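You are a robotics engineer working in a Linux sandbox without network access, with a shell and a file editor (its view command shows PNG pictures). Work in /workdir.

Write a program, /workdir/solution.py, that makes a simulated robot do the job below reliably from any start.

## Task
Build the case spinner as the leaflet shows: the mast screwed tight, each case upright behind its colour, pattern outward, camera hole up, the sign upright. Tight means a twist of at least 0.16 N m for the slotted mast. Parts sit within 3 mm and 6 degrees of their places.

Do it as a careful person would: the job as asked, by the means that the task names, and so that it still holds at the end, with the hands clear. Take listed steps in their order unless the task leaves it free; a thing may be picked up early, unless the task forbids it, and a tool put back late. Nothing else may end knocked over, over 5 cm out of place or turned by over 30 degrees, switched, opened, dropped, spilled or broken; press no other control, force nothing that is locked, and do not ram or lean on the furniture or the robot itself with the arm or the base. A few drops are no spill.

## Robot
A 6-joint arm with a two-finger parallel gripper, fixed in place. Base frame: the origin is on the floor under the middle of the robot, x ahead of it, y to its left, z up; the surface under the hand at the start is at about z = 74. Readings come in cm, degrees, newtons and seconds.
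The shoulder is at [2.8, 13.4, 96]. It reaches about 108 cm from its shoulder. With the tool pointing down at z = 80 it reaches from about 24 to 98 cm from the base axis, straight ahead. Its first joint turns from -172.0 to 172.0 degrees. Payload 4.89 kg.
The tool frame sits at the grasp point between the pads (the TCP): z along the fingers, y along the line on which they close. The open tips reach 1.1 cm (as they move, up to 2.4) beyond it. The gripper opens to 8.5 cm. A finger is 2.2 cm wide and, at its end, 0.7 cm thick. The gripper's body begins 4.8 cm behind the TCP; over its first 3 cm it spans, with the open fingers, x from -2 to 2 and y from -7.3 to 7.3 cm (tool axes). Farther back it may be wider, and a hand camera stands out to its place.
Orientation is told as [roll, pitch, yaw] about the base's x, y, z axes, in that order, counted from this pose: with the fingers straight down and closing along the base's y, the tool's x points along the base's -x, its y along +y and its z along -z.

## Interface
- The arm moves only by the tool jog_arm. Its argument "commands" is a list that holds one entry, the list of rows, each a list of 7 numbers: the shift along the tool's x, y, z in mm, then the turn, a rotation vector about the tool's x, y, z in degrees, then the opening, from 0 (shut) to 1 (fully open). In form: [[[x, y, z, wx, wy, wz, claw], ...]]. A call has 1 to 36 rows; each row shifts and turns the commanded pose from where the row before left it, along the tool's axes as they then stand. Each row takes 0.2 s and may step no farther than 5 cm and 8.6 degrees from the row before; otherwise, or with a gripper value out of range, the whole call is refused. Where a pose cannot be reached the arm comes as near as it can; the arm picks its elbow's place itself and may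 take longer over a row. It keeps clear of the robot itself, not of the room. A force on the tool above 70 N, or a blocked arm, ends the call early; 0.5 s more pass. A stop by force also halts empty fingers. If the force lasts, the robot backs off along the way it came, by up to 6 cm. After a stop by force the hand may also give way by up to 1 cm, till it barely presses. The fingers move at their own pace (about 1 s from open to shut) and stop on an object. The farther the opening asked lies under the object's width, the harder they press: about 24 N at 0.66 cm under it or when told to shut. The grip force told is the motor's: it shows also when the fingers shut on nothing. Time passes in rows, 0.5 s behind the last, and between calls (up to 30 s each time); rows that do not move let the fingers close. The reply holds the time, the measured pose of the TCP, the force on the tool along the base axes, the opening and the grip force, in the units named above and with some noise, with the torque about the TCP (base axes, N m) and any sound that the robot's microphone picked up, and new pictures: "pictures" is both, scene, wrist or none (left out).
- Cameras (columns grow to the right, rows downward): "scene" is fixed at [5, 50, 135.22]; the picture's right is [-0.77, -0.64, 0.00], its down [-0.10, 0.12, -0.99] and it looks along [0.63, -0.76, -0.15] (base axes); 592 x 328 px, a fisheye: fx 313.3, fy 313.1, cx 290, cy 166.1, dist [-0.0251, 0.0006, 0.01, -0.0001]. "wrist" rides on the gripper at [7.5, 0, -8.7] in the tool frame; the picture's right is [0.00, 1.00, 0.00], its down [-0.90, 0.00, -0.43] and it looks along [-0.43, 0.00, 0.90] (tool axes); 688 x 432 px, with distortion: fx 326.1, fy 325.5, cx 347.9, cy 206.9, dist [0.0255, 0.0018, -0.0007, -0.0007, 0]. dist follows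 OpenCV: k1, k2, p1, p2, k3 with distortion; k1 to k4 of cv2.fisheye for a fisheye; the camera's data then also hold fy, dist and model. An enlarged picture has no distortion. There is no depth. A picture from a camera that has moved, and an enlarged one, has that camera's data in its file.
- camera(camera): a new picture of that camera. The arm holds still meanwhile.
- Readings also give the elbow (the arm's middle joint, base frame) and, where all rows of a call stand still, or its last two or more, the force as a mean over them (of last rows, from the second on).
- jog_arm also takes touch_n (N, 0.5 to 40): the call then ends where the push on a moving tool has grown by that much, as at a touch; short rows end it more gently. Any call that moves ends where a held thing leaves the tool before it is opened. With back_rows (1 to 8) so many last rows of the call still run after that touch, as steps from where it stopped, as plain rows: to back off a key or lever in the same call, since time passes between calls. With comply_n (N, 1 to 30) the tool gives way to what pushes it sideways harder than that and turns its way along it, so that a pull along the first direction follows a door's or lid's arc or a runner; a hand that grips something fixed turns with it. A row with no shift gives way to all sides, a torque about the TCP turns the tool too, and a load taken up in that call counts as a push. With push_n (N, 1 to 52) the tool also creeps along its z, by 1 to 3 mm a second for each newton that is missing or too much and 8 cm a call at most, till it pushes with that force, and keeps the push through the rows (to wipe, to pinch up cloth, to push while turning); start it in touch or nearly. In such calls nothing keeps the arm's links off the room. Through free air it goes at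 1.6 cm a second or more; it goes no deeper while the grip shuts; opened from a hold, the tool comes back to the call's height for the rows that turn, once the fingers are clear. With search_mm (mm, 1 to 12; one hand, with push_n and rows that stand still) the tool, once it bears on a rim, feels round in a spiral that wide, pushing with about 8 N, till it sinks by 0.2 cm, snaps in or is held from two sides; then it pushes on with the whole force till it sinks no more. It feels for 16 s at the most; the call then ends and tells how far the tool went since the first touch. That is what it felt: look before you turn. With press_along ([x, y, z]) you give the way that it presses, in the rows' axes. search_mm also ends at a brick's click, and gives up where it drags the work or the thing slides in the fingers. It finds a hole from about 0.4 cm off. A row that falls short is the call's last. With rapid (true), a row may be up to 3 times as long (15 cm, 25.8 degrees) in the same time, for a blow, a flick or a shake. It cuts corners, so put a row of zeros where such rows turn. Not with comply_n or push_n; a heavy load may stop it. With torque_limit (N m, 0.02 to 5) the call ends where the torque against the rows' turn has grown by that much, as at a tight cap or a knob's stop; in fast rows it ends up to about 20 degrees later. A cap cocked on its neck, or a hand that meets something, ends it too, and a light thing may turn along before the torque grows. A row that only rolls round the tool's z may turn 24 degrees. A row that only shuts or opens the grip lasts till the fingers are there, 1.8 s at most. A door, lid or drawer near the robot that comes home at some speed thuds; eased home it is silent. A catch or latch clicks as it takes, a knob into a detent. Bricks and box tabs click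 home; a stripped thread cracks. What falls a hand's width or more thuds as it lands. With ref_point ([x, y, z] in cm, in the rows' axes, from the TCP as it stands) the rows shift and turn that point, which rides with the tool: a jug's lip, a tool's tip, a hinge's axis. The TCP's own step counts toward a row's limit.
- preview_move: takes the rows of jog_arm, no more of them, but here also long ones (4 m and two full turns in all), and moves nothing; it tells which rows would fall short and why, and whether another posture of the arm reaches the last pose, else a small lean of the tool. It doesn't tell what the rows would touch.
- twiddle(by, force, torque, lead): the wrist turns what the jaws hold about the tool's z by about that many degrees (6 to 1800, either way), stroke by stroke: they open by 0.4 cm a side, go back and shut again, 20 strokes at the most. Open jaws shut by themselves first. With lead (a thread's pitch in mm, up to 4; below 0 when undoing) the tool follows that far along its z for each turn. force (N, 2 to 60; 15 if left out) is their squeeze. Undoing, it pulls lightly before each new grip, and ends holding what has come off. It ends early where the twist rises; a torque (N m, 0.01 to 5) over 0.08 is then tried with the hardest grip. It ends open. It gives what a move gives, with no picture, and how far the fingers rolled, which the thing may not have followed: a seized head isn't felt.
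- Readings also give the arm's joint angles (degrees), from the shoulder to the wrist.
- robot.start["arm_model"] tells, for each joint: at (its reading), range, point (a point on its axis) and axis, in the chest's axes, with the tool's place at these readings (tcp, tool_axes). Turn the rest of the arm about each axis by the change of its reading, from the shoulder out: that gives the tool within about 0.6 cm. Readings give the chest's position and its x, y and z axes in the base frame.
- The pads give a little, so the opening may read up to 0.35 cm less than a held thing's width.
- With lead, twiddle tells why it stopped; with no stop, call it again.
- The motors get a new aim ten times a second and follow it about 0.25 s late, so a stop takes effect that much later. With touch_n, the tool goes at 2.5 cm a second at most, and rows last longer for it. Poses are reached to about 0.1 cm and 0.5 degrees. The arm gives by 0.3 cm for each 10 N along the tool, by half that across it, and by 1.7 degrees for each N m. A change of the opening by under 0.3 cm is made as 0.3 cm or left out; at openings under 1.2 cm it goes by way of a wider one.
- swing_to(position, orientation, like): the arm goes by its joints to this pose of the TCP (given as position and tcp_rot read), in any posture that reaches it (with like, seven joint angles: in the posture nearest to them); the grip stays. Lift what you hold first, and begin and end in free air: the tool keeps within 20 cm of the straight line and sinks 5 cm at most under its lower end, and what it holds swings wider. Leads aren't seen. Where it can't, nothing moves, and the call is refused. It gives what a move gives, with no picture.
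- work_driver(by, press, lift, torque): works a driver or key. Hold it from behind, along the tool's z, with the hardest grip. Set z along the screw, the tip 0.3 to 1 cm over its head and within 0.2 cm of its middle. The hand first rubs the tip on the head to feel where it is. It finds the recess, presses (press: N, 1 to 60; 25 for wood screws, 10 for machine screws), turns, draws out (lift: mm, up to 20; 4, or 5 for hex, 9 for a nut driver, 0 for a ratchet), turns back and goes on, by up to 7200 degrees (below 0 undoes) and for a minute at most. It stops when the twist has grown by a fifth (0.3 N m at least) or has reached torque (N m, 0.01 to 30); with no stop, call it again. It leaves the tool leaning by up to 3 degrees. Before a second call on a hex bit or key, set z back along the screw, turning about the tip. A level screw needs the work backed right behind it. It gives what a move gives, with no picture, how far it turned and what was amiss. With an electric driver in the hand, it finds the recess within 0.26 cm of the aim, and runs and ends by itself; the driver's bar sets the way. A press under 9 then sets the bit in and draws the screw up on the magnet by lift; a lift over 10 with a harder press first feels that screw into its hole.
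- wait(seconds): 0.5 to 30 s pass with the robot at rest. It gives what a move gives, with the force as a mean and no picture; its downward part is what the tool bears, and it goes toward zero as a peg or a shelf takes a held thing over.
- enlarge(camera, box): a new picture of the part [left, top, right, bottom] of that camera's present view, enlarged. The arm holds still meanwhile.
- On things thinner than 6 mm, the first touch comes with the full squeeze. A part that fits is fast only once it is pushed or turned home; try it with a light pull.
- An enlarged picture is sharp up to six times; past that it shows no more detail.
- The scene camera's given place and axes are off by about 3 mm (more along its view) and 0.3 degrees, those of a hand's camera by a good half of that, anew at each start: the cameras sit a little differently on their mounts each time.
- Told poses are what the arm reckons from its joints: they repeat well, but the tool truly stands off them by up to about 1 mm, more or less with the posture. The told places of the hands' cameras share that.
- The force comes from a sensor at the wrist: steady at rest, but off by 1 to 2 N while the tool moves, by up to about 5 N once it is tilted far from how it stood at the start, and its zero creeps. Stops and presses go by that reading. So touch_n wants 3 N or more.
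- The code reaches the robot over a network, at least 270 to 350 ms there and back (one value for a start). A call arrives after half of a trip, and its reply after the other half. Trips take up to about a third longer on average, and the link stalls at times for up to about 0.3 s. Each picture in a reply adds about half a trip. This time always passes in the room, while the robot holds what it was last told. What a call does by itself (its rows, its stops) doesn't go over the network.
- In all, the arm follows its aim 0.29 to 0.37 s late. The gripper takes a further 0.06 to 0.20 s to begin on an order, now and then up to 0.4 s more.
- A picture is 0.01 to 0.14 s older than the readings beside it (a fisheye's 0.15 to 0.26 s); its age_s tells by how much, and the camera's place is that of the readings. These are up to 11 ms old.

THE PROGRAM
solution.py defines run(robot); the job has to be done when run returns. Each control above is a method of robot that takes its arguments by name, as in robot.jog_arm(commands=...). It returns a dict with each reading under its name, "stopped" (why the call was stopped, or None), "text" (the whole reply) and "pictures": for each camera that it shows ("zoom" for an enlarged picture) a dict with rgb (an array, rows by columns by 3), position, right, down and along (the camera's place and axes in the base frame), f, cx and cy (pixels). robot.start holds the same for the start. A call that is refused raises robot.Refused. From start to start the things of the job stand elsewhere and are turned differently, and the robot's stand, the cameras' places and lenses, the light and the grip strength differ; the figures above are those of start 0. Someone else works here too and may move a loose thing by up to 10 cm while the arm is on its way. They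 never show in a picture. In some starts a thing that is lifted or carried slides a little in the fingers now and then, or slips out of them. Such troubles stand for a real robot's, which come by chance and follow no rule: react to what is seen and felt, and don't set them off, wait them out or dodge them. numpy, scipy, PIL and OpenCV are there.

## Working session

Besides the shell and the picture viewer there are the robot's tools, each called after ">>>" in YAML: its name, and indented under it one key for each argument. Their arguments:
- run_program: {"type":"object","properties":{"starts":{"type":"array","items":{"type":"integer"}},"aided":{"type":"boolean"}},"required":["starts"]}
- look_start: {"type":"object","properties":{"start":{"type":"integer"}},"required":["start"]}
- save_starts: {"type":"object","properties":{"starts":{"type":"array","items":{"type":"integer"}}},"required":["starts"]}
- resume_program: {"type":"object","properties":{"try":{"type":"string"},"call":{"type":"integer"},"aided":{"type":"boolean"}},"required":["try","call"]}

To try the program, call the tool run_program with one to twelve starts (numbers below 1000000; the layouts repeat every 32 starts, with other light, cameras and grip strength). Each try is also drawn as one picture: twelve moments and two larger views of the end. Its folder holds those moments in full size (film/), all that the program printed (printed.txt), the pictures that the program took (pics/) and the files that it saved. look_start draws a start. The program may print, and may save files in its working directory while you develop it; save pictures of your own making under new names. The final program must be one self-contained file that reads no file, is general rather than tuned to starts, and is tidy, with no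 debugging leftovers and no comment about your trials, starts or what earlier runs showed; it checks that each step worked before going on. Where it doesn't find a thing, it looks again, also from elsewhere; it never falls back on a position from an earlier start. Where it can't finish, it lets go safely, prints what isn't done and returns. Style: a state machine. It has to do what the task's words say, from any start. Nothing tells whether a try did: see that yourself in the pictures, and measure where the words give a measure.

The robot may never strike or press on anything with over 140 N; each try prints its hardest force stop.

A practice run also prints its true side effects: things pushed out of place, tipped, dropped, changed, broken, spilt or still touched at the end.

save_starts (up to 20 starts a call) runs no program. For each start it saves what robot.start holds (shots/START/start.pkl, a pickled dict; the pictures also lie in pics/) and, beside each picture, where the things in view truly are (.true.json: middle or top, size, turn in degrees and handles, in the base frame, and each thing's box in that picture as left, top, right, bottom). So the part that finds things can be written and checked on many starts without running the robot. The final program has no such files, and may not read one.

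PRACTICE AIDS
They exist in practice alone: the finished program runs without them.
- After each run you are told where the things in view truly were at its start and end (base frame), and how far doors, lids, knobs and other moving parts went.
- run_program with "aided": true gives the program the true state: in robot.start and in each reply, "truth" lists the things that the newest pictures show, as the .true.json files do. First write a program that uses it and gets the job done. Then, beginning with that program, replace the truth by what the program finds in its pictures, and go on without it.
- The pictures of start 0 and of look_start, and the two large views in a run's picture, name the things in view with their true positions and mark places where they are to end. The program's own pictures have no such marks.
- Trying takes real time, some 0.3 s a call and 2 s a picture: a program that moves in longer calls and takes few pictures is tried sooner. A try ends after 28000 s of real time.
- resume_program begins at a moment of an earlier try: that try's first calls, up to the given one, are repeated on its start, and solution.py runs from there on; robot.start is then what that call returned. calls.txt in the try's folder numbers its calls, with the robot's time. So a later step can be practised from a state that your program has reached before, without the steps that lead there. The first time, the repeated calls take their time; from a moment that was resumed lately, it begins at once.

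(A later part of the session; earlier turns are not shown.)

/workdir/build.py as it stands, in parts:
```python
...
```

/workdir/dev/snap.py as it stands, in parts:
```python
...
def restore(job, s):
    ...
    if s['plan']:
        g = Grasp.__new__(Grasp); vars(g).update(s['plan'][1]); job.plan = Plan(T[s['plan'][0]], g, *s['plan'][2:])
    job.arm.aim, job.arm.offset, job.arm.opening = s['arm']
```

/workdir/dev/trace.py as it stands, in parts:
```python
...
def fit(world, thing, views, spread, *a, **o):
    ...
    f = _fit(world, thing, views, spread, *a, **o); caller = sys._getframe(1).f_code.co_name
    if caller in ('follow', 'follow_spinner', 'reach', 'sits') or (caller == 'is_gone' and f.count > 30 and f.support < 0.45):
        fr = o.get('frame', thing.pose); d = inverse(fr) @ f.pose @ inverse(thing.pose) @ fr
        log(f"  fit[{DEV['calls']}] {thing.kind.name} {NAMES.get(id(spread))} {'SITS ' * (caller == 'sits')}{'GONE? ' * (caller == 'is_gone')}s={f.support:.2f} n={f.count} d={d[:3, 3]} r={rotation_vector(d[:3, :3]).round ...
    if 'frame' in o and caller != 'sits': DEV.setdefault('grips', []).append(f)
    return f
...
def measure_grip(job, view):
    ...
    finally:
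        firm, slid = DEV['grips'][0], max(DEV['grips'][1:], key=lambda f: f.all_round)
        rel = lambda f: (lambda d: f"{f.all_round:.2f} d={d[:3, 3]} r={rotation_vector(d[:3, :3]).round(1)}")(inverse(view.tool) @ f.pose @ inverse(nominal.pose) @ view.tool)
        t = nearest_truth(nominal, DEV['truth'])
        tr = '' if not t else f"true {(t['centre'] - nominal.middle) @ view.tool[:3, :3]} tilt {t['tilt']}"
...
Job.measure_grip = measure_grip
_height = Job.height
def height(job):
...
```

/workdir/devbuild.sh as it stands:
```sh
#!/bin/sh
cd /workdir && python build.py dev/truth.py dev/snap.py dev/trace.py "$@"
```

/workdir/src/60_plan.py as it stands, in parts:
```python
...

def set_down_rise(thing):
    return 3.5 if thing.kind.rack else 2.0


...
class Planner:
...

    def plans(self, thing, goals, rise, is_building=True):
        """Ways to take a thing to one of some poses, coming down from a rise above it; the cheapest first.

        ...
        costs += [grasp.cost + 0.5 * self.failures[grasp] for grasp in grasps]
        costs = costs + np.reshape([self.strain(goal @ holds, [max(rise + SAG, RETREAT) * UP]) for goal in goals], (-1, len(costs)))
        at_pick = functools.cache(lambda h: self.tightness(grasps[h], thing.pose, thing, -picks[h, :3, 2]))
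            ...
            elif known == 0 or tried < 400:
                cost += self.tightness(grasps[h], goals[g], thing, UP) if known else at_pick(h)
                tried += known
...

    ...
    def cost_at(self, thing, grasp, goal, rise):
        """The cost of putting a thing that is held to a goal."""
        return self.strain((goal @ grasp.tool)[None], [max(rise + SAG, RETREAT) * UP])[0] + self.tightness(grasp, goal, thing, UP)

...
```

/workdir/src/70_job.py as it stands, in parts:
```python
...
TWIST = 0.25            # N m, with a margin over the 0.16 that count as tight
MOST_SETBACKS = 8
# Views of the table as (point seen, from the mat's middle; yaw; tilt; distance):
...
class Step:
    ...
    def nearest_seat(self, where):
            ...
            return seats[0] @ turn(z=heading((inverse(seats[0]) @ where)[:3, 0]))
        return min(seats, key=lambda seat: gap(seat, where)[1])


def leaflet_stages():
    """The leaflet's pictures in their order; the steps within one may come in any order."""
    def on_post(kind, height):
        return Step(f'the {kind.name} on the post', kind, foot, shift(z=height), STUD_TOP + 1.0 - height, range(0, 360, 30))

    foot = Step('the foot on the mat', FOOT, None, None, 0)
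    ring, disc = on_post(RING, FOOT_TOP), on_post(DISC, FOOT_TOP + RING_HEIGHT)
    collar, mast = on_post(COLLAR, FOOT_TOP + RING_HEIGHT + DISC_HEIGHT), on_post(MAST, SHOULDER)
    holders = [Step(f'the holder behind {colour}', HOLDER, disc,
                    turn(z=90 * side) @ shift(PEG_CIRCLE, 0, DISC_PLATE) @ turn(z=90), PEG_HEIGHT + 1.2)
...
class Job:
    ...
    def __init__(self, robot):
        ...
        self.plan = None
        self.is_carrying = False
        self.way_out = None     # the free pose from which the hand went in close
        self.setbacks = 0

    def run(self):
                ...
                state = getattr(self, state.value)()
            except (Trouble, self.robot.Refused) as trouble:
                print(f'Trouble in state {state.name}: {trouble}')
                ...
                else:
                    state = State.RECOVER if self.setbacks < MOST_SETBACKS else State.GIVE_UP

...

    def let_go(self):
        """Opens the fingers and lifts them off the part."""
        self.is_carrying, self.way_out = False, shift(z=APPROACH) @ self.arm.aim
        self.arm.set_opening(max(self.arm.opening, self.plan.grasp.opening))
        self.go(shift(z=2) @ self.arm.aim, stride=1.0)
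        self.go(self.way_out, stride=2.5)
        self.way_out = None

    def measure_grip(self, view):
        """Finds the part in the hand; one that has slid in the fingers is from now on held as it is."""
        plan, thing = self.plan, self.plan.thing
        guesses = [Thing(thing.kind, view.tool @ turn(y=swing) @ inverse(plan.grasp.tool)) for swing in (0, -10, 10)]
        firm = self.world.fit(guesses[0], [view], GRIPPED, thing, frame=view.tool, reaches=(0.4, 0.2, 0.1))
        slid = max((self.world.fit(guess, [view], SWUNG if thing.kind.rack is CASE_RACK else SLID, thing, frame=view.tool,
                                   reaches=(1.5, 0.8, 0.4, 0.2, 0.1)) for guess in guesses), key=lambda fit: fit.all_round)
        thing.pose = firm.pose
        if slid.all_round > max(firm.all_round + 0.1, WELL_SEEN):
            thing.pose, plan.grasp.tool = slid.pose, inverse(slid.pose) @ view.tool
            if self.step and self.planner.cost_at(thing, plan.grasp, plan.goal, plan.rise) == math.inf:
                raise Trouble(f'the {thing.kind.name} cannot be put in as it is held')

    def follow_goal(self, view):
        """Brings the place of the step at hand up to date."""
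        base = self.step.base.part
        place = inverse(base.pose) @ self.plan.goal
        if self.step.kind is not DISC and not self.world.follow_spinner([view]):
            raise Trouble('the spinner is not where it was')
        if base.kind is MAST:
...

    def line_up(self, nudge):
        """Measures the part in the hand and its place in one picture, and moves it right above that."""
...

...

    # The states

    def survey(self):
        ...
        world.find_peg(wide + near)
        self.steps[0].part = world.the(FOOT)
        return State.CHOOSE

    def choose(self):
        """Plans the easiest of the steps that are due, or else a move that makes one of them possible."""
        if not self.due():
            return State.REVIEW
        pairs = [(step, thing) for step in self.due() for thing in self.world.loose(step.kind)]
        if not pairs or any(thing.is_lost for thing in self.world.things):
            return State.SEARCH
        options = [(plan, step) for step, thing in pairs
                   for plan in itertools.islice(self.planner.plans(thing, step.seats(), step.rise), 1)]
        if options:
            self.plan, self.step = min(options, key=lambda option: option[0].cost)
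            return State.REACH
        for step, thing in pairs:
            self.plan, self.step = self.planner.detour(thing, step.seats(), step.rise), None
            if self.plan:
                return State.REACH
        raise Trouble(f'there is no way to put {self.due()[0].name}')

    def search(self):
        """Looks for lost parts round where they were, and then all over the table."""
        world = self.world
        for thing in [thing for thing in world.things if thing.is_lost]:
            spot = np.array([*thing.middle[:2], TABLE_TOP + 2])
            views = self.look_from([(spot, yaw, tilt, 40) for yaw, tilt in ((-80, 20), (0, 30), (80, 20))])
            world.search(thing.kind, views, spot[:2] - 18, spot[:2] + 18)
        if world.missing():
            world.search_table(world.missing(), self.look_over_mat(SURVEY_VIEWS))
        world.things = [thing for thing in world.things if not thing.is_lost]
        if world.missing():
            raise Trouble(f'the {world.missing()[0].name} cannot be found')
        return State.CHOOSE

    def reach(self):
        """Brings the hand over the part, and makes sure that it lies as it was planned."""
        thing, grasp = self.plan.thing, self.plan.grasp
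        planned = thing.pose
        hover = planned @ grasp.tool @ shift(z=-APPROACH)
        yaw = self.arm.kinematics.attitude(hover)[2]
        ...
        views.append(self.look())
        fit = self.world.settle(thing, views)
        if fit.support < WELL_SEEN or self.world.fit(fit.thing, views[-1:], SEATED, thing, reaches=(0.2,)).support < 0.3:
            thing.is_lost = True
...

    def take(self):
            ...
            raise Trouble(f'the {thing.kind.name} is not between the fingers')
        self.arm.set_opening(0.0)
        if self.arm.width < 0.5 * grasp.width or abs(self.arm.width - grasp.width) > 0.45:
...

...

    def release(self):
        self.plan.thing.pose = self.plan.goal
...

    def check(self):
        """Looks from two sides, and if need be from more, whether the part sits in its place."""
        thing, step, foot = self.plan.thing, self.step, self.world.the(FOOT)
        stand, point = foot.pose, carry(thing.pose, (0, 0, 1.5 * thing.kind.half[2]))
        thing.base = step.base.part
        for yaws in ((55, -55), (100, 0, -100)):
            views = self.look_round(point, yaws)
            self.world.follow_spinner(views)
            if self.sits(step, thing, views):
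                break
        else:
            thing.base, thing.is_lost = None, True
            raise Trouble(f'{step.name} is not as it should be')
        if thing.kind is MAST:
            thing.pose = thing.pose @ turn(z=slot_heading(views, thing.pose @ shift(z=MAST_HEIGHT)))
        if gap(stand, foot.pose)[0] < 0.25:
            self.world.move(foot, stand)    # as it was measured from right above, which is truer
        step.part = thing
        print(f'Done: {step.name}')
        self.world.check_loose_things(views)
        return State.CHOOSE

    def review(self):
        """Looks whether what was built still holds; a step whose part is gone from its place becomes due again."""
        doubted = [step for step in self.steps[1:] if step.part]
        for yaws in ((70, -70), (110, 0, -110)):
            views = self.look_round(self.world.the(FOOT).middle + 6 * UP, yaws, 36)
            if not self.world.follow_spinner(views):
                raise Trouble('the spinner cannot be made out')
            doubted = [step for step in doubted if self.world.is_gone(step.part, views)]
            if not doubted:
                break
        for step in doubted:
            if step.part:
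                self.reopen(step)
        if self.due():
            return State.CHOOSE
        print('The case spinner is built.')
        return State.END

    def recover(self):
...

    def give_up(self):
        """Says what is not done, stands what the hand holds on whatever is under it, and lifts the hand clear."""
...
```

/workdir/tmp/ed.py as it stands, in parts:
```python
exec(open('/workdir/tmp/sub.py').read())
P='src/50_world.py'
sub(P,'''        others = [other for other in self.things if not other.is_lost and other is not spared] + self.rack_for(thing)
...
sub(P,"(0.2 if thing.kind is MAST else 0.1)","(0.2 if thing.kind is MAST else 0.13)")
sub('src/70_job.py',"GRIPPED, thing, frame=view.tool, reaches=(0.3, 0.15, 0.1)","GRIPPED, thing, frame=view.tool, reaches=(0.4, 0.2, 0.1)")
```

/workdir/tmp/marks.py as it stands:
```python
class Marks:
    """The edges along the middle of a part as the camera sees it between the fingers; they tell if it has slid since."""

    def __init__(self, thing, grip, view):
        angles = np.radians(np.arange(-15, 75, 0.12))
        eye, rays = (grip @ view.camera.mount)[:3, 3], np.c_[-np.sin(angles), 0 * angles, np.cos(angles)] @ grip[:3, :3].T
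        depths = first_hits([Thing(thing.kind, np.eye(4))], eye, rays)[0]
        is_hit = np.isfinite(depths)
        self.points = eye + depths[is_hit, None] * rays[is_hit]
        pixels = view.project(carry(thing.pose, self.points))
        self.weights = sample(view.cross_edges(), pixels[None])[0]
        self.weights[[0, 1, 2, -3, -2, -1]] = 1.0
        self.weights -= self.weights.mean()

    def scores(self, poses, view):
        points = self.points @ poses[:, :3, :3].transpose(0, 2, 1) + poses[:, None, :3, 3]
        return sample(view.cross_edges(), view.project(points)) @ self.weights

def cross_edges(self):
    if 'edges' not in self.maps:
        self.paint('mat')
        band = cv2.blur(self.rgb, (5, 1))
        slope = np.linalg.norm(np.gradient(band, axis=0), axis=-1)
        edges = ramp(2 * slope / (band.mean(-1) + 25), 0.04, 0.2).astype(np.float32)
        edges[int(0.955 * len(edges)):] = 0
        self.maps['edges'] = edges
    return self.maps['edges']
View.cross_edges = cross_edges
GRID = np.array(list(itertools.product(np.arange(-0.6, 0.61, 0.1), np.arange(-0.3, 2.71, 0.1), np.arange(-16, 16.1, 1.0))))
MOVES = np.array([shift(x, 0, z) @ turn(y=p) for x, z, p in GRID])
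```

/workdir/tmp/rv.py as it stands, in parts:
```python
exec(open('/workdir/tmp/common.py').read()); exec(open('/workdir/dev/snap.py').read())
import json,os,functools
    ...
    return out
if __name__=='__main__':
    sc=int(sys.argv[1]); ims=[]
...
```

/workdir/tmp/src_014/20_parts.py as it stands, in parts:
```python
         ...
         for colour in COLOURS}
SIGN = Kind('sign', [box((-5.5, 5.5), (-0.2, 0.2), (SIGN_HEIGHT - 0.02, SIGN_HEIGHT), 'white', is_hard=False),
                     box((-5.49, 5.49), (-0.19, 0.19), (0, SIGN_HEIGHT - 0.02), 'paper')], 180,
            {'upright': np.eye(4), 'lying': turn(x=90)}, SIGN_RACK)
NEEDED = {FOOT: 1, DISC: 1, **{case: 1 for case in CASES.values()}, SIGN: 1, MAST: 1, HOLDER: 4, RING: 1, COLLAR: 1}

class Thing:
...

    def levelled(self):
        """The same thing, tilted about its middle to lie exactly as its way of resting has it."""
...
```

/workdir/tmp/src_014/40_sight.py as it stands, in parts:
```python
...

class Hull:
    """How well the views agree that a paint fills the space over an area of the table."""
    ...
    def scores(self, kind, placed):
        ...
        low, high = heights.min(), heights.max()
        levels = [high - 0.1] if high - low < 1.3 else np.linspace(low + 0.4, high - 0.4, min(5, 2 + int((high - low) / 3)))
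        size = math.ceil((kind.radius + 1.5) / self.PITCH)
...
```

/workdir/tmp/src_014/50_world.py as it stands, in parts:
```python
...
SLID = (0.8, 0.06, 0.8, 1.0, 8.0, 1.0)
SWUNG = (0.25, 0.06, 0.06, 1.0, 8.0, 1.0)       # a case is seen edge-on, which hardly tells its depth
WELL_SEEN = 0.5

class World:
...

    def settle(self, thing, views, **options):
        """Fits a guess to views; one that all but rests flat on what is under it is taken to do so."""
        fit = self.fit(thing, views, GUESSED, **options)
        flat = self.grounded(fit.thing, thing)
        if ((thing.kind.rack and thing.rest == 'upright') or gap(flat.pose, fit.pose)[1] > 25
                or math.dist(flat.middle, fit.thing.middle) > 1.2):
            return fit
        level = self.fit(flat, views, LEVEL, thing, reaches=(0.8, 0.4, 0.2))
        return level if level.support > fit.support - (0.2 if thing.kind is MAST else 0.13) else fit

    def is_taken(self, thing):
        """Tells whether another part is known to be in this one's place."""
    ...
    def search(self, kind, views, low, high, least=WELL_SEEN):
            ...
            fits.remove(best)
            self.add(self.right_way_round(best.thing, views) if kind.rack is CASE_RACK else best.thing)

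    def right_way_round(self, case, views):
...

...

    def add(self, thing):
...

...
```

```bash
cd /workdir && cat > tmp/e.py <<'E'
exec(open('/workdir/tmp/sub.py').read())
P='src/60_plan.py'
sub(P,'''def set_down_rise(thing):''','''def way_off(tools):
    """The way in which the open hand leaves a part: up, or backward if it leans far."""
    return np.where(tools[..., 2:3, 2] > -0.84, -tools[..., :3, 2], UP)


def set_down_rise(thing):''')
sub(P,'''self.strain(goal @ holds, [max(rise + SAG, RETREAT) * UP]) for goal in goals]''','''self.strain_at_goal(goal @ holds, rise) for goal in goals]''')
sub(P,'''    def plans(self,''','''    def strain_at_goal(self, tools, rise):
        return self.strain(tools, [(rise + SAG) * UP, RETREAT * way_off(tools)])

    def plans(self,''')
sub(P,'self.tightness(grasps[h], goals[g], thing, UP) if known','self.tightness(grasps[h], goals[g], thing, way_off(goals[g] @ holds[h])) if known')
sub(P,'''        return self.strain((goal @ grasp.tool)[None], [max(rise + SAG, RETREAT) * UP])[0] + self.tightness(grasp, goal, thing, UP)''',
'''        tool = goal @ grasp.tool
        return self.strain_at_goal(tool[None], rise)[0] + self.tightness(grasp, goal, thing, way_off(tool))''')

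P='src/20_parts.py'
sub(P,'''    def levelled(self):''','''    def flips(self):
        """The thing as it is, and turned over about each of its axes, unless that stands it on its head."""
        middle = shift(*self.kind.centre)
        poses = [self.pose @ middle @ flip @ inverse(middle) for flip in (turn(), turn(z=180), turn(x=180), turn(y=180))]
        return [Thing(self.kind, where) for i, where in enumerate(poses) if i == 0 or where[2, 2] > -0.5]

    def levelled(self):''')

P='src/50_world.py'
sub(P,'''    def settle(self, thing, views, **options):''','''    def settle(self, thing, views, spared=None, **options):''')
sub(P,'''        fit = self.fit(thing, views, GUESSED, **options)
        flat = self.grounded(fit.thing, thing)
''','''        spared = spared or thing
        fit = self.fit(thing, views, GUESSED, spared, **options)
        flat = self.grounded(fit.thing, spared)
''')
sub(P,'level = self.fit(flat, views, LEVEL, thing, reaches','level = self.fit(flat, views, LEVEL, spared, reaches')
sub(P,'''    def is_taken(self''','''    def recognise(self, thing, views):
        """Fits a thing anew; a holder looks much the same when it is turned over, so it is tried each way round."""
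        guesses = thing.flips() if thing.kind is HOLDER else [thing]
        return max((self.settle(guess, views, thing) for guess in guesses), key=lambda fit: fit.support)

    def is_taken(self''')
sub(P,'''            self.add(self.right_way_round(best.thing, views) if kind.rack is CASE_RACK else best.thing)
''','''            self.add(self.right_way_round(best.thing, views) if kind.rack is CASE_RACK else self.recognise(best.thing, views).thing)
''')
sub(P,'''        middle = shift(*case.kind.centre)
        flips = [Thing(case.kind, case.pose @ middle @ flip @ inverse(middle))
                 for flip in (turn(), turn(z=180), turn(x=180), turn(y=180))]
        return self.settle(min((flip for flip in flips if flip.pose[2, 2] > -0.5), key=cover), views, reaches=(0.5, 0.2)).thing
''','''        return self.settle(min(case.flips(), key=cover), views, reaches=(0.5, 0.2)).thing
''')
sub(P,'''SWUNG = (0.25, 0.06, 0.06, 1.0, 8.0, 1.0)       # a case is seen edge-on, which hardly tells its depth
''','')

P='src/40_sight.py'
sub(P,'''class Hull:''','''class Marks:
    """The edges along a flat part as the camera sees it edge-on between the fingers; they tell how it has slid since."""

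    def __init__(self, kind, grip, view):
        angles = np.radians(np.arange(-15, 75, 0.12))
        eye, rays = (grip @ view.camera.mount)[:3, 3], np.c_[-np.sin(angles), 0 * angles, np.cos(angles)] @ grip[:3, :3].T
        depths = first_hits([Thing(kind, np.eye(4))], eye, rays)[0]
        self.points = eye + depths[np.isfinite(depths), None] * rays[np.isfinite(depths)]
        self.weights = sample(self.edges(view), view.project(carry(view.tool @ inverse(grip), self.points))[None])[0]
        self.weights -= self.weights.mean()

    @staticmethod
    def edges(view):
        band = cv2.blur(view.rgb, (5, 1))
        slope = np.linalg.norm(np.gradient(band, axis=0), axis=-1)
        edges = ramp(2 * slope / (band.mean(-1) + 25), 0.04, 0.2).astype(np.float32)
        edges[int(0.955 * len(edges)):] = 0
        return edges

    def scores(self, poses, view):
        points = self.points @ poses[:, :3, :3].transpose(0, 2, 1) + poses[:, None, :3, 3]
        return sample(self.edges(view), view.project(points)) @ self.weights / (self.weights @ self.weights + 1)

    def slid_pose(self, grip, view):
        """The part's pose if it has slid down or swung about the tool's y axis; otherwise None."""
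        down = unit(view.tool[2, :3] * (-1, 0, -1))
        moves = np.array(list(itertools.product(np.arange(-0.5, 3, 0.05), np.arange(-12, 12.1, 0.5))))
        poses = np.array([view.tool @ shift(*drop * down) @ turn(y=swing) @ inverse(grip) for drop, swing in moves])
        scores = self.scores(poses, view)
        is_firm = (np.abs(moves) < (0.12, 1.2)).all(1)
        return poses[scores.argmax()] if scores.max() > scores[is_firm].max() + 0.2 else None


class Hull:''')

P='src/70_job.py'
sub(P,'MOST_SETBACKS = 8','MOST_SETBACKS = 10')
sub(P,'''        return min(seats, key=lambda seat: gap(seat, where)[1])
''','''        return min(seats, key=lambda seat: gap(seat, where)[1])

    def at_rest(self, where):
        """The pose that the part takes when it is let go in its nearest seat: a case leans on its holder's front."""
        return self.nearest_seat(where) @ (shift(y=0.09) @ turn(x=3) if self.base.kind is HOLDER else np.eye(4))

    def holds(self, thing):
        """Tells whether a part is near enough to its seat."""
        seat = self.nearest_seat(thing.pose)
        x, y, z = (inverse(seat) @ thing.pose)[:3, 3]
        return not thing.is_lost and math.hypot(x, y) < 0.25 and -0.6 < z < 0.3 and gap(seat, thing.pose)[1] < 5.5
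''')
sub(P,'''        self.is_carrying = False
        self.way_out = None     # the free pose from which the hand went in close
''','''        self.marks = None       # on the case or the sign in the hand
        self.way_out = None     # the free pose from which the hand went in close
        self.is_carrying = False
        self.is_in_doubt = False    # something went wrong since what is built was last looked over
''')
sub(P,'''            except (Trouble, self.robot.Refused) as trouble:''','''            except Exception as trouble:''')
sub(P,'''State.RECOVER if self.setbacks < MOST_SETBACKS else State.GIVE_UP''','''State.RECOVER if self.setbacks < MOST_SETBACKS + 3 else State.GIVE_UP''')
s=open('/workdir/'+P).read()
def swap(a,b,new):
    global s
    i=s.index(a); j=s.index(b,i); s=s[:i]+new+s[j:]
swap('    def let_go(self):','    def follow_goal(','''    def let_go(self):
        """Opens the fingers and takes them off the part."""
        away = way_off(self.arm.aim)
        self.is_carrying, self.way_out = False, shift(*RETREAT * away) @ self.arm.aim
        self.arm.set_opening(max(self.arm.opening, self.plan.grasp.opening))
        self.go(shift(*3 * away) @ self.arm.aim, stride=1.0)
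        self.go(self.way_out, stride=2.0)
        self.way_out = None

    def measure_grip(self, view):
        """Finds the part in the hand; one that has slid in the fingers is from now on held as it is."""
        plan, thing = self.plan, self.plan.thing
        guesses = [Thing(thing.kind, view.tool @ turn(y=swing) @ inverse(plan.grasp.tool)) for swing in (0, -10, 10)]
        firm = self.world.fit(guesses[0], [view], GRIPPED, thing, frame=view.tool, reaches=(0.4, 0.2, 0.1))
        if self.marks:
            slid = self.marks.slid_pose(plan.grasp.tool, view)
        else:
            fit = max((self.world.fit(guess, [view], SLID, thing, frame=view.tool, reaches=(1.5, 0.8, 0.4, 0.2, 0.1))
                       for guess in guesses), key=lambda fit: fit.all_round)
            slid = fit.pose if fit.all_round > max(firm.all_round + 0.1, WELL_SEEN) else None
        thing.pose = firm.pose
        if slid is not None:
            thing.pose, plan.grasp.tool = slid, inverse(slid) @ view.tool
            if self.step and self.planner.cost_at(thing, plan.grasp, plan.goal, plan.rise) == math.inf:
                raise Trouble(f'the {thing.kind.name} cannot be put in as it is held')

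''')
swap('    def line_up(self','    # The states','''    def above_goal(self, margin=0.0):
        """The part's pose when it is lined up, or with a margin for a slide; a case keeps off its holder's tall wall."""
        aside = 0.3 + 0.4 * margin if self.step and self.step.base.kind is HOLDER else 0.0
        return shift(z=self.plan.rise + margin) @ self.plan.goal @ shift(y=-aside)

    def line_up(self, nudge):
        """Measures the part in the hand and its place in one picture, and moves it right above that."""
        for _ in range(4):
            view = self.look()
            self.measure_grip(view)
            if self.step:
                self.follow_goal(view)
            now, wanted = self.plan.thing.pose, self.above_goal() @ nudge
            distance, angle = gap(now, wanted)
            if angle < 0.7:
                wanted[:3, :3] = now[:3, :3]
            self.go(wanted @ inverse(now) @ self.arm.aim, stride=1.0, swing=3.0)
            if distance < 0.2 and angle < 1.5:
                return

    def feel_way_down(self):
        """Lowers the lined-up part to a little under its goal at most; tells whether it came to bear on something."""
        way = (self.plan.goal - self.above_goal())[:3, 3]
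        return self.arm.feel(shift(*way[:2], -0.8) @ self.arm.aim, shift(*way - 0.7 * UP) @ self.arm.aim,
                             force=4 if self.plan.thing.kind.rack else 6, stride=0.2)

    def height(self):
        """How far the part in the hand is above its goal."""
        self.check_grip()
        return self.plan.thing.pose[2, 3] - self.plan.goal[2, 3]

    def locate(self, step, thing):
        """Finds a part in or near its seat from two sides, and if need be from more, or takes it for lost; gives the views."""
        world, views = self.world, []
        thing.pose, thing.is_lost = step.at_rest(thing.pose), False
        for yaws in ((55, -55), (100, 0, -100)):
            views += self.look_round(carry(thing.pose, (0, 0, 1.5 * thing.kind.half[2])), yaws)
            world.follow_spinner(views)
            seat = step.at_rest(thing.pose)
            fit = world.fit(Thing(thing.kind, seat), views, SEATED, thing, frame=seat, reaches=(0.8, 0.4, 0.2, 0.12))
            if fit.support >= WELL_SEEN and step.holds(fit.thing):
                break
        else:
            guesses = [Thing(thing.kind, shift(z=rise) @ seat) for rise in (0, 1, 2.5, 4.5)]
            fit = max([fit] + [world.fit(guess, views, GUESSED, thing) for guess in guesses], key=lambda fit: fit.support)
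        thing.pose, thing.is_lost = fit.pose, fit.support < WELL_SEEN
        return views

    def accept(self, step, thing):
        thing.pose, thing.base, step.part = step.at_rest(thing.pose), step.base.part, thing
        print(f'Done: {step.name}')

    def reopen(self, step):
        """Makes a step due again, and those that build on it."""
        print(f'No longer in its place: {step.name}')
        for later in self.steps:
            if later.base is step and later.part:
                later.part.is_lost = True
                self.reopen(later)
        step.part.base, step.part = None, None

''')
swap("        self.steps[0].part = world.the(FOOT)",'    def reach(self','''        self.steps[0].part = world.the(FOOT)
        return State.SEARCH if world.missing() else State.CHOOSE

    def choose(self):
        """Plans the easiest of the steps that are due, or else a move that makes one of them possible."""
        pairs = [(step, thing) for step in self.due() for thing in self.world.loose(step.kind)]
        for step, thing in pairs:
            if step.holds(thing) and thing.kind is not MAST:
                self.accept(step, thing)
                return State.CHOOSE
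        if self.due() and self.setbacks >= MOST_SETBACKS:
            return State.GIVE_UP
        if (self.due() and not pairs) or any(thing.is_lost for thing in self.world.things):
            return State.SEARCH
        if self.is_in_doubt or not self.due():
            return State.REVIEW
        options = [(plan, step) for step, thing in pairs
                   for plan in itertools.islice(self.planner.plans(thing, step.seats(), step.rise), 1)]
        if options:
            self.plan, self.step = min(options, key=lambda option: option[0].cost)
            return State.REACH
        for step, thing in pairs:
            self.plan, self.step = self.planner.detour(thing, step.seats(), step.rise), None
            if self.plan:
                return State.REACH
        for _, thing in pairs:
            thing.is_lost = True
        raise Trouble(f'there is no way to put {self.due()[0].name}')

    def search(self):
        """Looks for lost parts in their seats and round where they were, and then all over the table from new sides."""
        world = self.world
        for thing in [thing for thing in world.things if thing.is_lost]:
            spot = np.array([*thing.middle[:2], TABLE_TOP + 2])
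            for step in self.due():
                if thing.is_lost and step.kind is thing.kind and math.dist(spot[:2], step.seats()[0][:2, 3]) < 5:
                    self.locate(step, thing)
            if thing.is_lost:
                views = self.look_from([(spot, yaw, tilt, 40) for yaw, tilt in ((-80, 20), (0, 30), (80, 20))])
                world.search(thing.kind, views, spot[:2] - 18, spot[:2] + 18)
        if world.missing():
            vary = self.planner.random.uniform
            sights = [(spot + vary(-5, 5, 2), yaw + vary(-40, 40), vary(10, 35), vary(34, 46)) for spot, yaw, _, _ in SURVEY_VIEWS]
            world.search_table(world.missing(), self.look_over_mat(sights))
        world.things = [thing for thing in world.things if not thing.is_lost]
        if self.due() and not world.loose(self.due()[0].kind) and all(step.kind in world.missing() for step in self.due()):
            raise Trouble(f'the {self.due()[0].kind.name} cannot be found')
        return State.CHOOSE

''')
swap('        fit = self.world.settle(thing, views)','        if fit.support','        fit = self.world.recognise(thing, views)\n')
swap("        self.arm.set_opening(0.0)",'    def release(self','''        if self.step and thing.kind is MAST and gap(thing.pose, self.plan.goal)[0] < 1.0:
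            return State.TIGHTEN
        self.arm.set_opening(0.0)
        if self.arm.width < 0.5 * grasp.width or abs(self.arm.width - grasp.width) > 0.45:
            raise Trouble(f'the fingers did not shut on the {thing.kind.name}')
        off = inverse(view.tool) @ thing.pose @ grasp.tool
        grasp.tool = grasp.tool @ shift(-off[0, 3], 0, -off[2, 3])
        self.marks = Marks(thing.kind, grasp.tool, self.look()) if thing.kind.rack else None
        self.is_carrying, self.way_out = True, None
        self.go(shift(z=LIFT) @ self.arm.aim, stride=0.8)
        return State.CARRY

    def carry(self):
        self.travel(self.above_goal(SAG) @ self.plan.grasp.tool)
        return State.LOWER

    def lower(self):
        """Lowers the part till it bears on something; where that is not yet its place, it feels round or tries again."""
        kind = self.plan.thing.kind
        is_case, is_on_post = kind.rack is CASE_RACK, self.step is not None and self.step.base.kind is FOOT
        home = 0.9 if is_case or kind is MAST else 0.45
        for attempt, nudge in enumerate(CASE_NUDGES if is_case else SIGN_NUDGES if kind is SIGN else [np.eye(4)] * 4):
            self.line_up(nudge)
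            self.way_out = self.arm.aim
            is_borne = self.feel_way_down()
            if self.height() > home:
                self.measure_grip(self.look())
            if self.height() > home and not is_case and (is_on_post or (self.step and attempt > 0)):
                self.arm.press_down(12, 3)
            if is_borne and self.height() < home:
                return State.TIGHTEN if is_on_post and kind is MAST else State.RELEASE
            self.go(self.way_out, stride=1.0)
        raise Trouble(f'the {kind.name} does not go into its place')

    def tighten(self):
        """Turns the mast down its thread until the twist has risen to what is asked."""
        plan = self.plan
        self.is_carrying, self.way_out, plan.thing.pose = False, shift(z=RETREAT) @ self.arm.aim, plan.goal
        distance, angle = gap(plan.grasp.tool, plan.chosen.tool)
        if distance > 0.4 or angle > 1.5:
            self.arm.set_opening(plan.grasp.opening)
            self.go(shift(z=THREAD_LENGTH) @ plan.goal @ plan.chosen.tool, stride=1.0, swing=3.0)
        for _ in range(4):
            self.arm.call('twiddle', by=1800, force=20, torque=TWIST, lead=THREAD_PITCH)
            self.arm.opening, why = self.arm.width, self.arm.reading['stopped']
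            if why:
                break
        if 'rose to the torque' not in str(why):
            self.let_go()
            raise Trouble(f'the mast did not get tight: {why}')
        return State.RELEASE

''')
swap('    def check(self):','    def give_up(','''    def check(self):
        """Looks whether the part sits in its place, and whether the loose things are still in theirs."""
        thing, step, foot = self.plan.thing, self.step, self.world.the(FOOT)
        stand = foot.pose
        views = self.locate(step, thing)
        if not step.holds(thing):
            raise Trouble(f'{step.name} is not as it should be')
        if thing.kind is MAST:
            thing.pose = thing.pose @ turn(z=slot_heading(views, step.at_rest(thing.pose) @ shift(z=MAST_HEIGHT)))
        self.accept(step, thing)
        if gap(stand, foot.pose)[0] < 0.25:
            self.world.move(foot, stand)    # as it was measured from right above, which is truer
        self.world.check_loose_things(views)
        return State.CHOOSE

    def review(self):
        """Looks whether what was built still holds; a step whose part has left its place becomes due again."""
        views = self.look_round(self.world.the(FOOT).middle + 6 * UP, (80, 0, -80), 36)
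        if not self.world.follow_spinner(views):
            raise Trouble('the spinner cannot be made out')
        for step in self.steps[1:]:
            if step.part and self.world.is_gone(step.part, views):
                self.locate(step, step.part)
                if not step.holds(step.part):
                    self.reopen(step)
        self.is_in_doubt = False
        if self.due():
            self.world.check_loose_things(views)
            return State.CHOOSE
        print('The case spinner is built.')
        return State.END

    def recover(self):
        """Backs the hand away; a part that it still holds is set down."""
        if self.steps[0].part is None:
            return State.SURVEY
        way_out, self.way_out, self.is_in_doubt = self.way_out, None, True
        if self.plan:
            self.planner.failures[self.plan.chosen] += 1
            if not self.is_carrying and self.arm.opening == 0:
                self.arm.set_opening(self.plan.grasp.opening)
        if way_out is not None:
            self.go(way_out, stride=1.0)
        if self.is_carrying:
            self.plan, self.step = self.planner.way_back(self.plan.thing, self.plan.grasp), None
            return State.CARRY
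        return State.CHOOSE

''')
s=s.replace("        if self.due() and not world.loose(self.due()[0].kind) and all(step.kind in world.missing() for step in self.due()):","        if self.due() and not any(world.loose(step.kind) for step in self.due()):")
open('/workdir/'+P,'w').write(s)

T='dev/trace.py'
sub(T,"caller in ('follow', 'follow_spinner', 'reach', 'sits')","caller in ('follow', 'follow_spinner', 'reach', 'locate')")
sub(T,"(caller == 'sits')}","(caller == 'locate')}")
sub(T,"caller != 'sits'","caller != 'locate'")
s=open('/workdir/'+T).read()
swap("        firm, slid = DEV['grips'][0]","        t = nearest_truth(nominal","""        firm = DEV['grips'][0]; slid = max(DEV['grips'][1:] or [firm], key=lambda f: f.all_round)
        if job.marks: slid = copy.copy(firm); slid.pose, slid.all_round = DEV['mark']
        rel = lambda f: (lambda d: f"{f.all_round:.2f} d={d[:3, 3]} r={rotation_vector(d[:3, :3]).round(1)}")(inverse(view.tool) @ f.pose @ inverse(nominal.pose) @ view.tool)
""")
s=s.replace("_height = Job.height","""_scores = Marks.scores
def scores(m, poses, view):
    r = _scores(m, poses, view); DEV['mark'] = poses[r.argmax()], r.max(); return r
Marks.scores = scores
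_height = Job.height""")
open('/workdir/'+T,'w').write(s)
sub('dev/snap.py',"Plan(T[s['plan'][0]], g, *s['plan'][2:])","Plan(T[s['plan'][0]], g, *s['plan'][2:])")
E
python tmp/e.py && cat tmp/t6.py && cat > tmp/q.py <<'E'
exec(open('/workdir/tmp/rv.py').read().split("if __name__")[0])
run='014_start95'; L=looks(run,'survey'); print(L)
job,s=job_at(run,[s for s in snaps(run) if s['tag']=='choose'][0]['call'],'choose')
V=[View(picture(run,c),job.camera,x['told'],x['width']) for c in L for x in snaps(run) if x['call']==c and x['tag']=='look']
W=job.world; wide=V[1:8]
t=Thing(SIGN,W.the(FOOT).pose@shift(3.5,-28)@turn(z=90))
f=W.settle(t,wide); print(f.support,f.count,f.thing.middle)
middle=W.the(MAT).middle[:2]
for screens in ([x for x in W.things if x.kind not in (MAT,FOOT,DISC,HOLDER)],[x for x in W.things if x.kind not in (MAT,FOOT,DISC)]):
    h=Hull(wide,middle-(27,56),middle+(19.5,56),W.floor,screens)
    for g in h.guesses(SIGN,'upright',6): print(g[:3,3],round(heading(g[:3,0])),round(W.settle(Thing(SIGN,g),wide,reaches=(1.5,.8,.4,.2)).support,2))
sheet([crop(v,[f.thing],W.things+W.rack_for(f.thing),f.thing) for v in wide if v.shows(v.project(t.middle[None]))[0]])
E
OMP_NUM_THREADS=1 python tmp/q.py
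```

```text
exec(open('/workdir/tmp/common.py').read())
for st in ([int(a) for a in sys.argv[1:]] or STARTS):
    D=load(st); cam,V=views_of(D); W=World(); t0=time.process_time()
    W.search(MAT,[V["over"]],(45,-50),(100,70),least=0.3)
    S=[V[n] for n in V if n[0]=='s']
    W.search_table([FOOT,DISC],S)
    for k in (MAT,FOOT,DISC): W.the(k).pose=W.grounded(W.the(k),W.the(k)).pose
    adjust([W.the(FOOT),W.the(DISC)],[V[n] for n in V if n[0] in 'sc'],W.things,LEVEL,camera=cam)
    adjust([W.the(MAT)],S,W.things,LEVEL)
    W.search_table(W.missing(),S)
    if W.every(MAST) and W.the(MAST).rest=='lying':
        m=W.the(MAST).middle[:2]; W.search(MAST_PEG,S+[V['m1']],m-9,m+9); print('peg',[(t.pose[:3,3]-W.the(FOOT).pose[:3,3]) for t in W.every(MAST_PEG)])
    print(st,'missing',[k.name for k in W.missing()],round(time.process_time()-t0,1),'err',cam.error[:3,3],rotation_vector(cam.error[:3,:3]))
    o=[]
    for t in W.things:
        tr=nearest_truth(t,D['truth'])
        if not tr: continue
        f=Fit(t,S,W.things,LEVEL,reaches=(.2,)); d=math.dist(t.middle,tr['centre']); dy=wrap(heading(t.pose[:3,0])-tr['yaw']-(90 if t.kind is DISC else 0))
        bad=(d>0.4 and t.kind not in (MAT,)) or (t.kind.period==360 and abs(dy)>2) or t.rest!='upright' or f.support<0.65
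        if t.kind.rack and t.kind is not SIGN:
            g=W.settle(Thing(t.kind,t.pose@turn(z=180)),S) ; W.things.remove(t) if False else None
            keep=W.things; W.things=[x for x in keep if x is not t]; g=W.settle(Thing(t.kind,t.pose@turn(z=180)),S); W.things=keep
            o.append(f'{t.kind.name[:4]} {dy:.0f} {f.support:.2f}/{g.support:.2f}')
        elif bad: o.append(f'{t.kind.name} d={d:.2f} dy={dy:.0f} {t.rest} tilt={angle_between(t.pose[:3,2],UP):.0f}/{tr["tilt"]} s={f.support:.2f}')
    print('  ',' | '.join(o))
[2, 4, 6, 8, 10, 12, 14, 16, 18, 20, 22, 24]
0.9099789742407387 347 [ 73.03 -11.7   77.81]
[ 46.07 -21.1   74.  ] 129 0.06
[45.57 15.4  74.  ] 115 0.14
[59.57 51.9  75.19] 172 0.09
[54.07 48.9  75.19] 72 0.13
[59.07 49.9  75.19] 0 0.03
[ 47.07 -22.1   74.  ] 72 0.11
[ 46.07 -21.1   74.  ] 129 0.06
[45.57 15.4  74.  ] 115 0.14
[ 73.57 -12.1   74.78] 86 0.87
[59.57 51.9  75.19] 172 0.09
[54.07 48.9  75.19] 72 0.13
[59.07 49.9  75.19] 0 0.03
```

View /workdir/tmp/a.png

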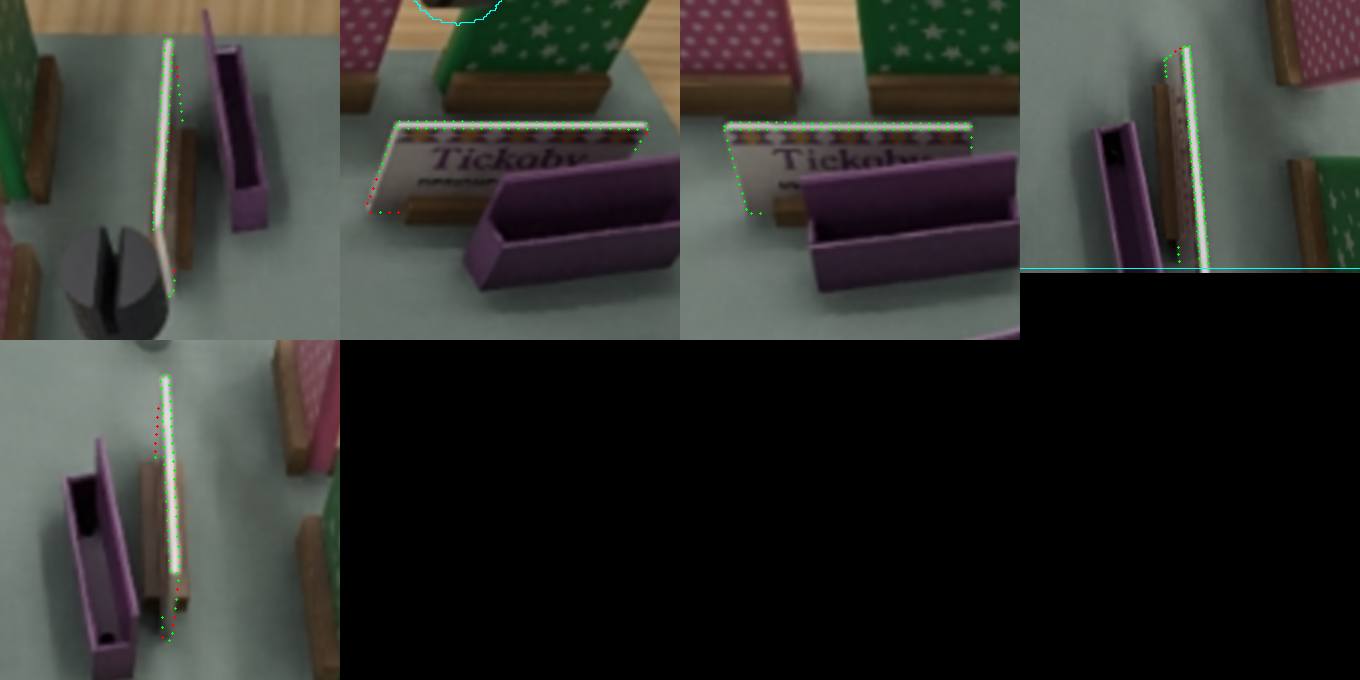

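```bash
cd /workdir && cat > tmp/e.py <<'E'
exec(open('/workdir/tmp/sub.py').read())
sub('src/20_parts.py',"""[box((-5.5, 5.5), (-0.2, 0.2), (SIGN_HEIGHT - 0.02, SIGN_HEIGHT), 'white', is_hard=False),
                     box((-5.49, 5.49), (-0.19, 0.19), (0, SIGN_HEIGHT - 0.02), 'paper')], 180,""","""[box((-5.49, 5.49), (-0.19, 0.19), (0, SIGN_HEIGHT - 0.02), 'paper'),
                     box((-5.5, 5.5), (-0.2, 0.2), (SIGN_HEIGHT - 0.02, SIGN_HEIGHT), 'white', is_hard=False)], 180,""")
sub('src/20_parts.py',"SIGN: 1, MAST: 1, HOLDER: 4, RING: 1, COLLAR: 1}","HOLDER: 4, MAST: 1, SIGN: 1, RING: 1, COLLAR: 1}")
sub('src/40_sight.py',"np.linspace(low + 0.4, high - 0.4, min(5","np.linspace(low + 0.4, high - 0.15, min(5")
sub('src/50_world.py',"""        for kind in kinds:
            self.search(kind, views, middle - (27, 56), middle + (19.5, 56))
""","""        for kind in kinds * 2:
            if kind in self.missing():
                self.search(kind, views, middle - (27, 56), middle + (19.5, 56))
""")
sub('src/50_world.py','"""Searches the mat and the table round it."""','"""Searches the mat and the table round it; twice, since a part that is found explains what it hides."""')
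E
python tmp/e.py; cat > tmp/t7.py <<'E'
exec(open('/workdir/tmp/rv.py').read().split("if __name__")[0])
def replay(run):
    S=snaps(run); L=looks(run,'survey'); job=Job(Rb()); job.camera.mount=[s for s in S if s['tag']=='look'][0]['cam'][0]
    V=iter([View(picture(run,c),job.camera,x['told'],x['width']) for c in L for x in S if x['call']==c and x['tag']=='look'])
    job.look_from=lambda sights:[v for _,v in zip(sights,V)]
    job.survey(); return job
if __name__=='__main__':
  for d in sorted(p for a in sys.argv[1:] for p in glob.glob(f'/workdir/runs/{a}*')):
    run=d.split('/')[-1]; t0=time.process_time(); job=replay(run); W=job.world
    ref,_=job_at(run,[s for s in snaps(run) if s['tag'] not in ('survey','look')][0]['call'],[s for s in snaps(run) if s['tag'] not in ('survey','look')][0]['tag']); o=[]
    for t in W.things:
        c=[x for x in ref.world.things if x.kind is t.kind]
        r=min(c,key=lambda x:math.dist(x.middle,t.middle)) if c else None
        if r is None or math.dist(r.middle,t.middle)>.3 or (t.kind.period==360 and gap(r.pose,t.pose)[1]>3): o.append(f'{t.kind.name}{t.middle.round(1)}{r and np.round(gap(r.pose,t.pose),1)}')
    print(run,[k.name for k in W.missing()],round(time.process_time()-t0),*o,flush=True)
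E
(OMP_NUM_THREADS=1 python tmp/t7.py 014_start6 014_start7 > tmp/o1.txt 2>&1 &  OMP_NUM_THREADS=1 python tmp/t7.py 014_start8 014_start9 > tmp/o2.txt 2>&1; OMP_NUM_THREADS=1 python tmp/t6.py >> tmp/o2.txt 2>&1; wait); cat tmp/o1.txt tmp/o2.txt | cut -c1-250
```

```text
014_start64 [] 19
014_start65 [] 20
014_start68 [] 19
014_start71 [] 19
014_start72 [] 17
014_start74 [] 20
014_start76 [] 19
014_start83 [] 19
014_start86 [] 18
014_start95 [] 19 sign[ 73.  -11.7  77.8]None rack[ 73.  -11.7  75.5]None
33 missing [] 18.9 err [ 0.13 -0.03 -0.28] [-0.28  0.09  0.06]
   blue -0 0.89/0.89 | pink -0 0.91/0.86 | oran 0 0.89/0.86 | gree 0 0.89/0.88 | holder d=0.19 dy=0 on its front tilt=90/90 s=0.94
peg [array([  3.49, -13.99,  -0.04])]
35 missing [] 18.0 err [-0.   -0.19  0.6 ] [ 0.1   0.1  -0.06]
   blue -0 0.90/0.90 | pink -0 0.90/0.87 | oran 0 0.90/0.86 | gree 0 0.88/0.87 | mast d=0.11 dy=-94 lying tilt=88/88 s=0.59
43 missing [] 18.1 err [ 0.15 -0.04 -0.24] [ 0.07 -0.03 -0.13]
   blue -1 0.87/0.88 | pink -0 0.91/0.87 | oran 0 0.85/0.83 | gree 0 0.87/0.87
45 missing [] 19.2 err [-0.07 -0.08 -0.07] [-0.3   0.03  0.15]
   blue -0 0.90/0.90 | pink -0 0.91/0.88 | oran -0 0.86/0.83 | gree 0 0.86/0.88
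46 missing [] 18.2 err [-0.04 -0.13 -0.05] [-0.27  0.35  0.03]
   blue -0 0.89/0.89 | pink -0 0.90/0.87 | oran 0 0.90/0.86 | gree 0 0.87/0.86 | holder d=0.06 dy=-0 on its front tilt=90/90 s=0.94
54 missing [] 17.9 err [-0.06 -0.03 -0.05] [-0.07  0.04  0.01]
   blue -1 0.89/0.90 | pink -0 0.89/0.87 | oran -0 0.88/0.85 | gree 0 0.87/0.88
peg []
61 missing [] 18.7 err [ 0.01 -0.07 -0.23] [-0.28  0.12  0.04]
   blue -1 0.88/0.86 | pink 0 0.84/0.82 | oran -1 0.80/0.74 | gree 0 0.83/0.83 | holder d=0.08 dy=0 on its back tilt=90/90 s=0.93 | mast d=0.10 dy=-178 lying tilt=88/88 s=0.64
```

```bash
cd /workdir && ./devbuild.sh && python -c "import solution"
```

```text
(no output)
```

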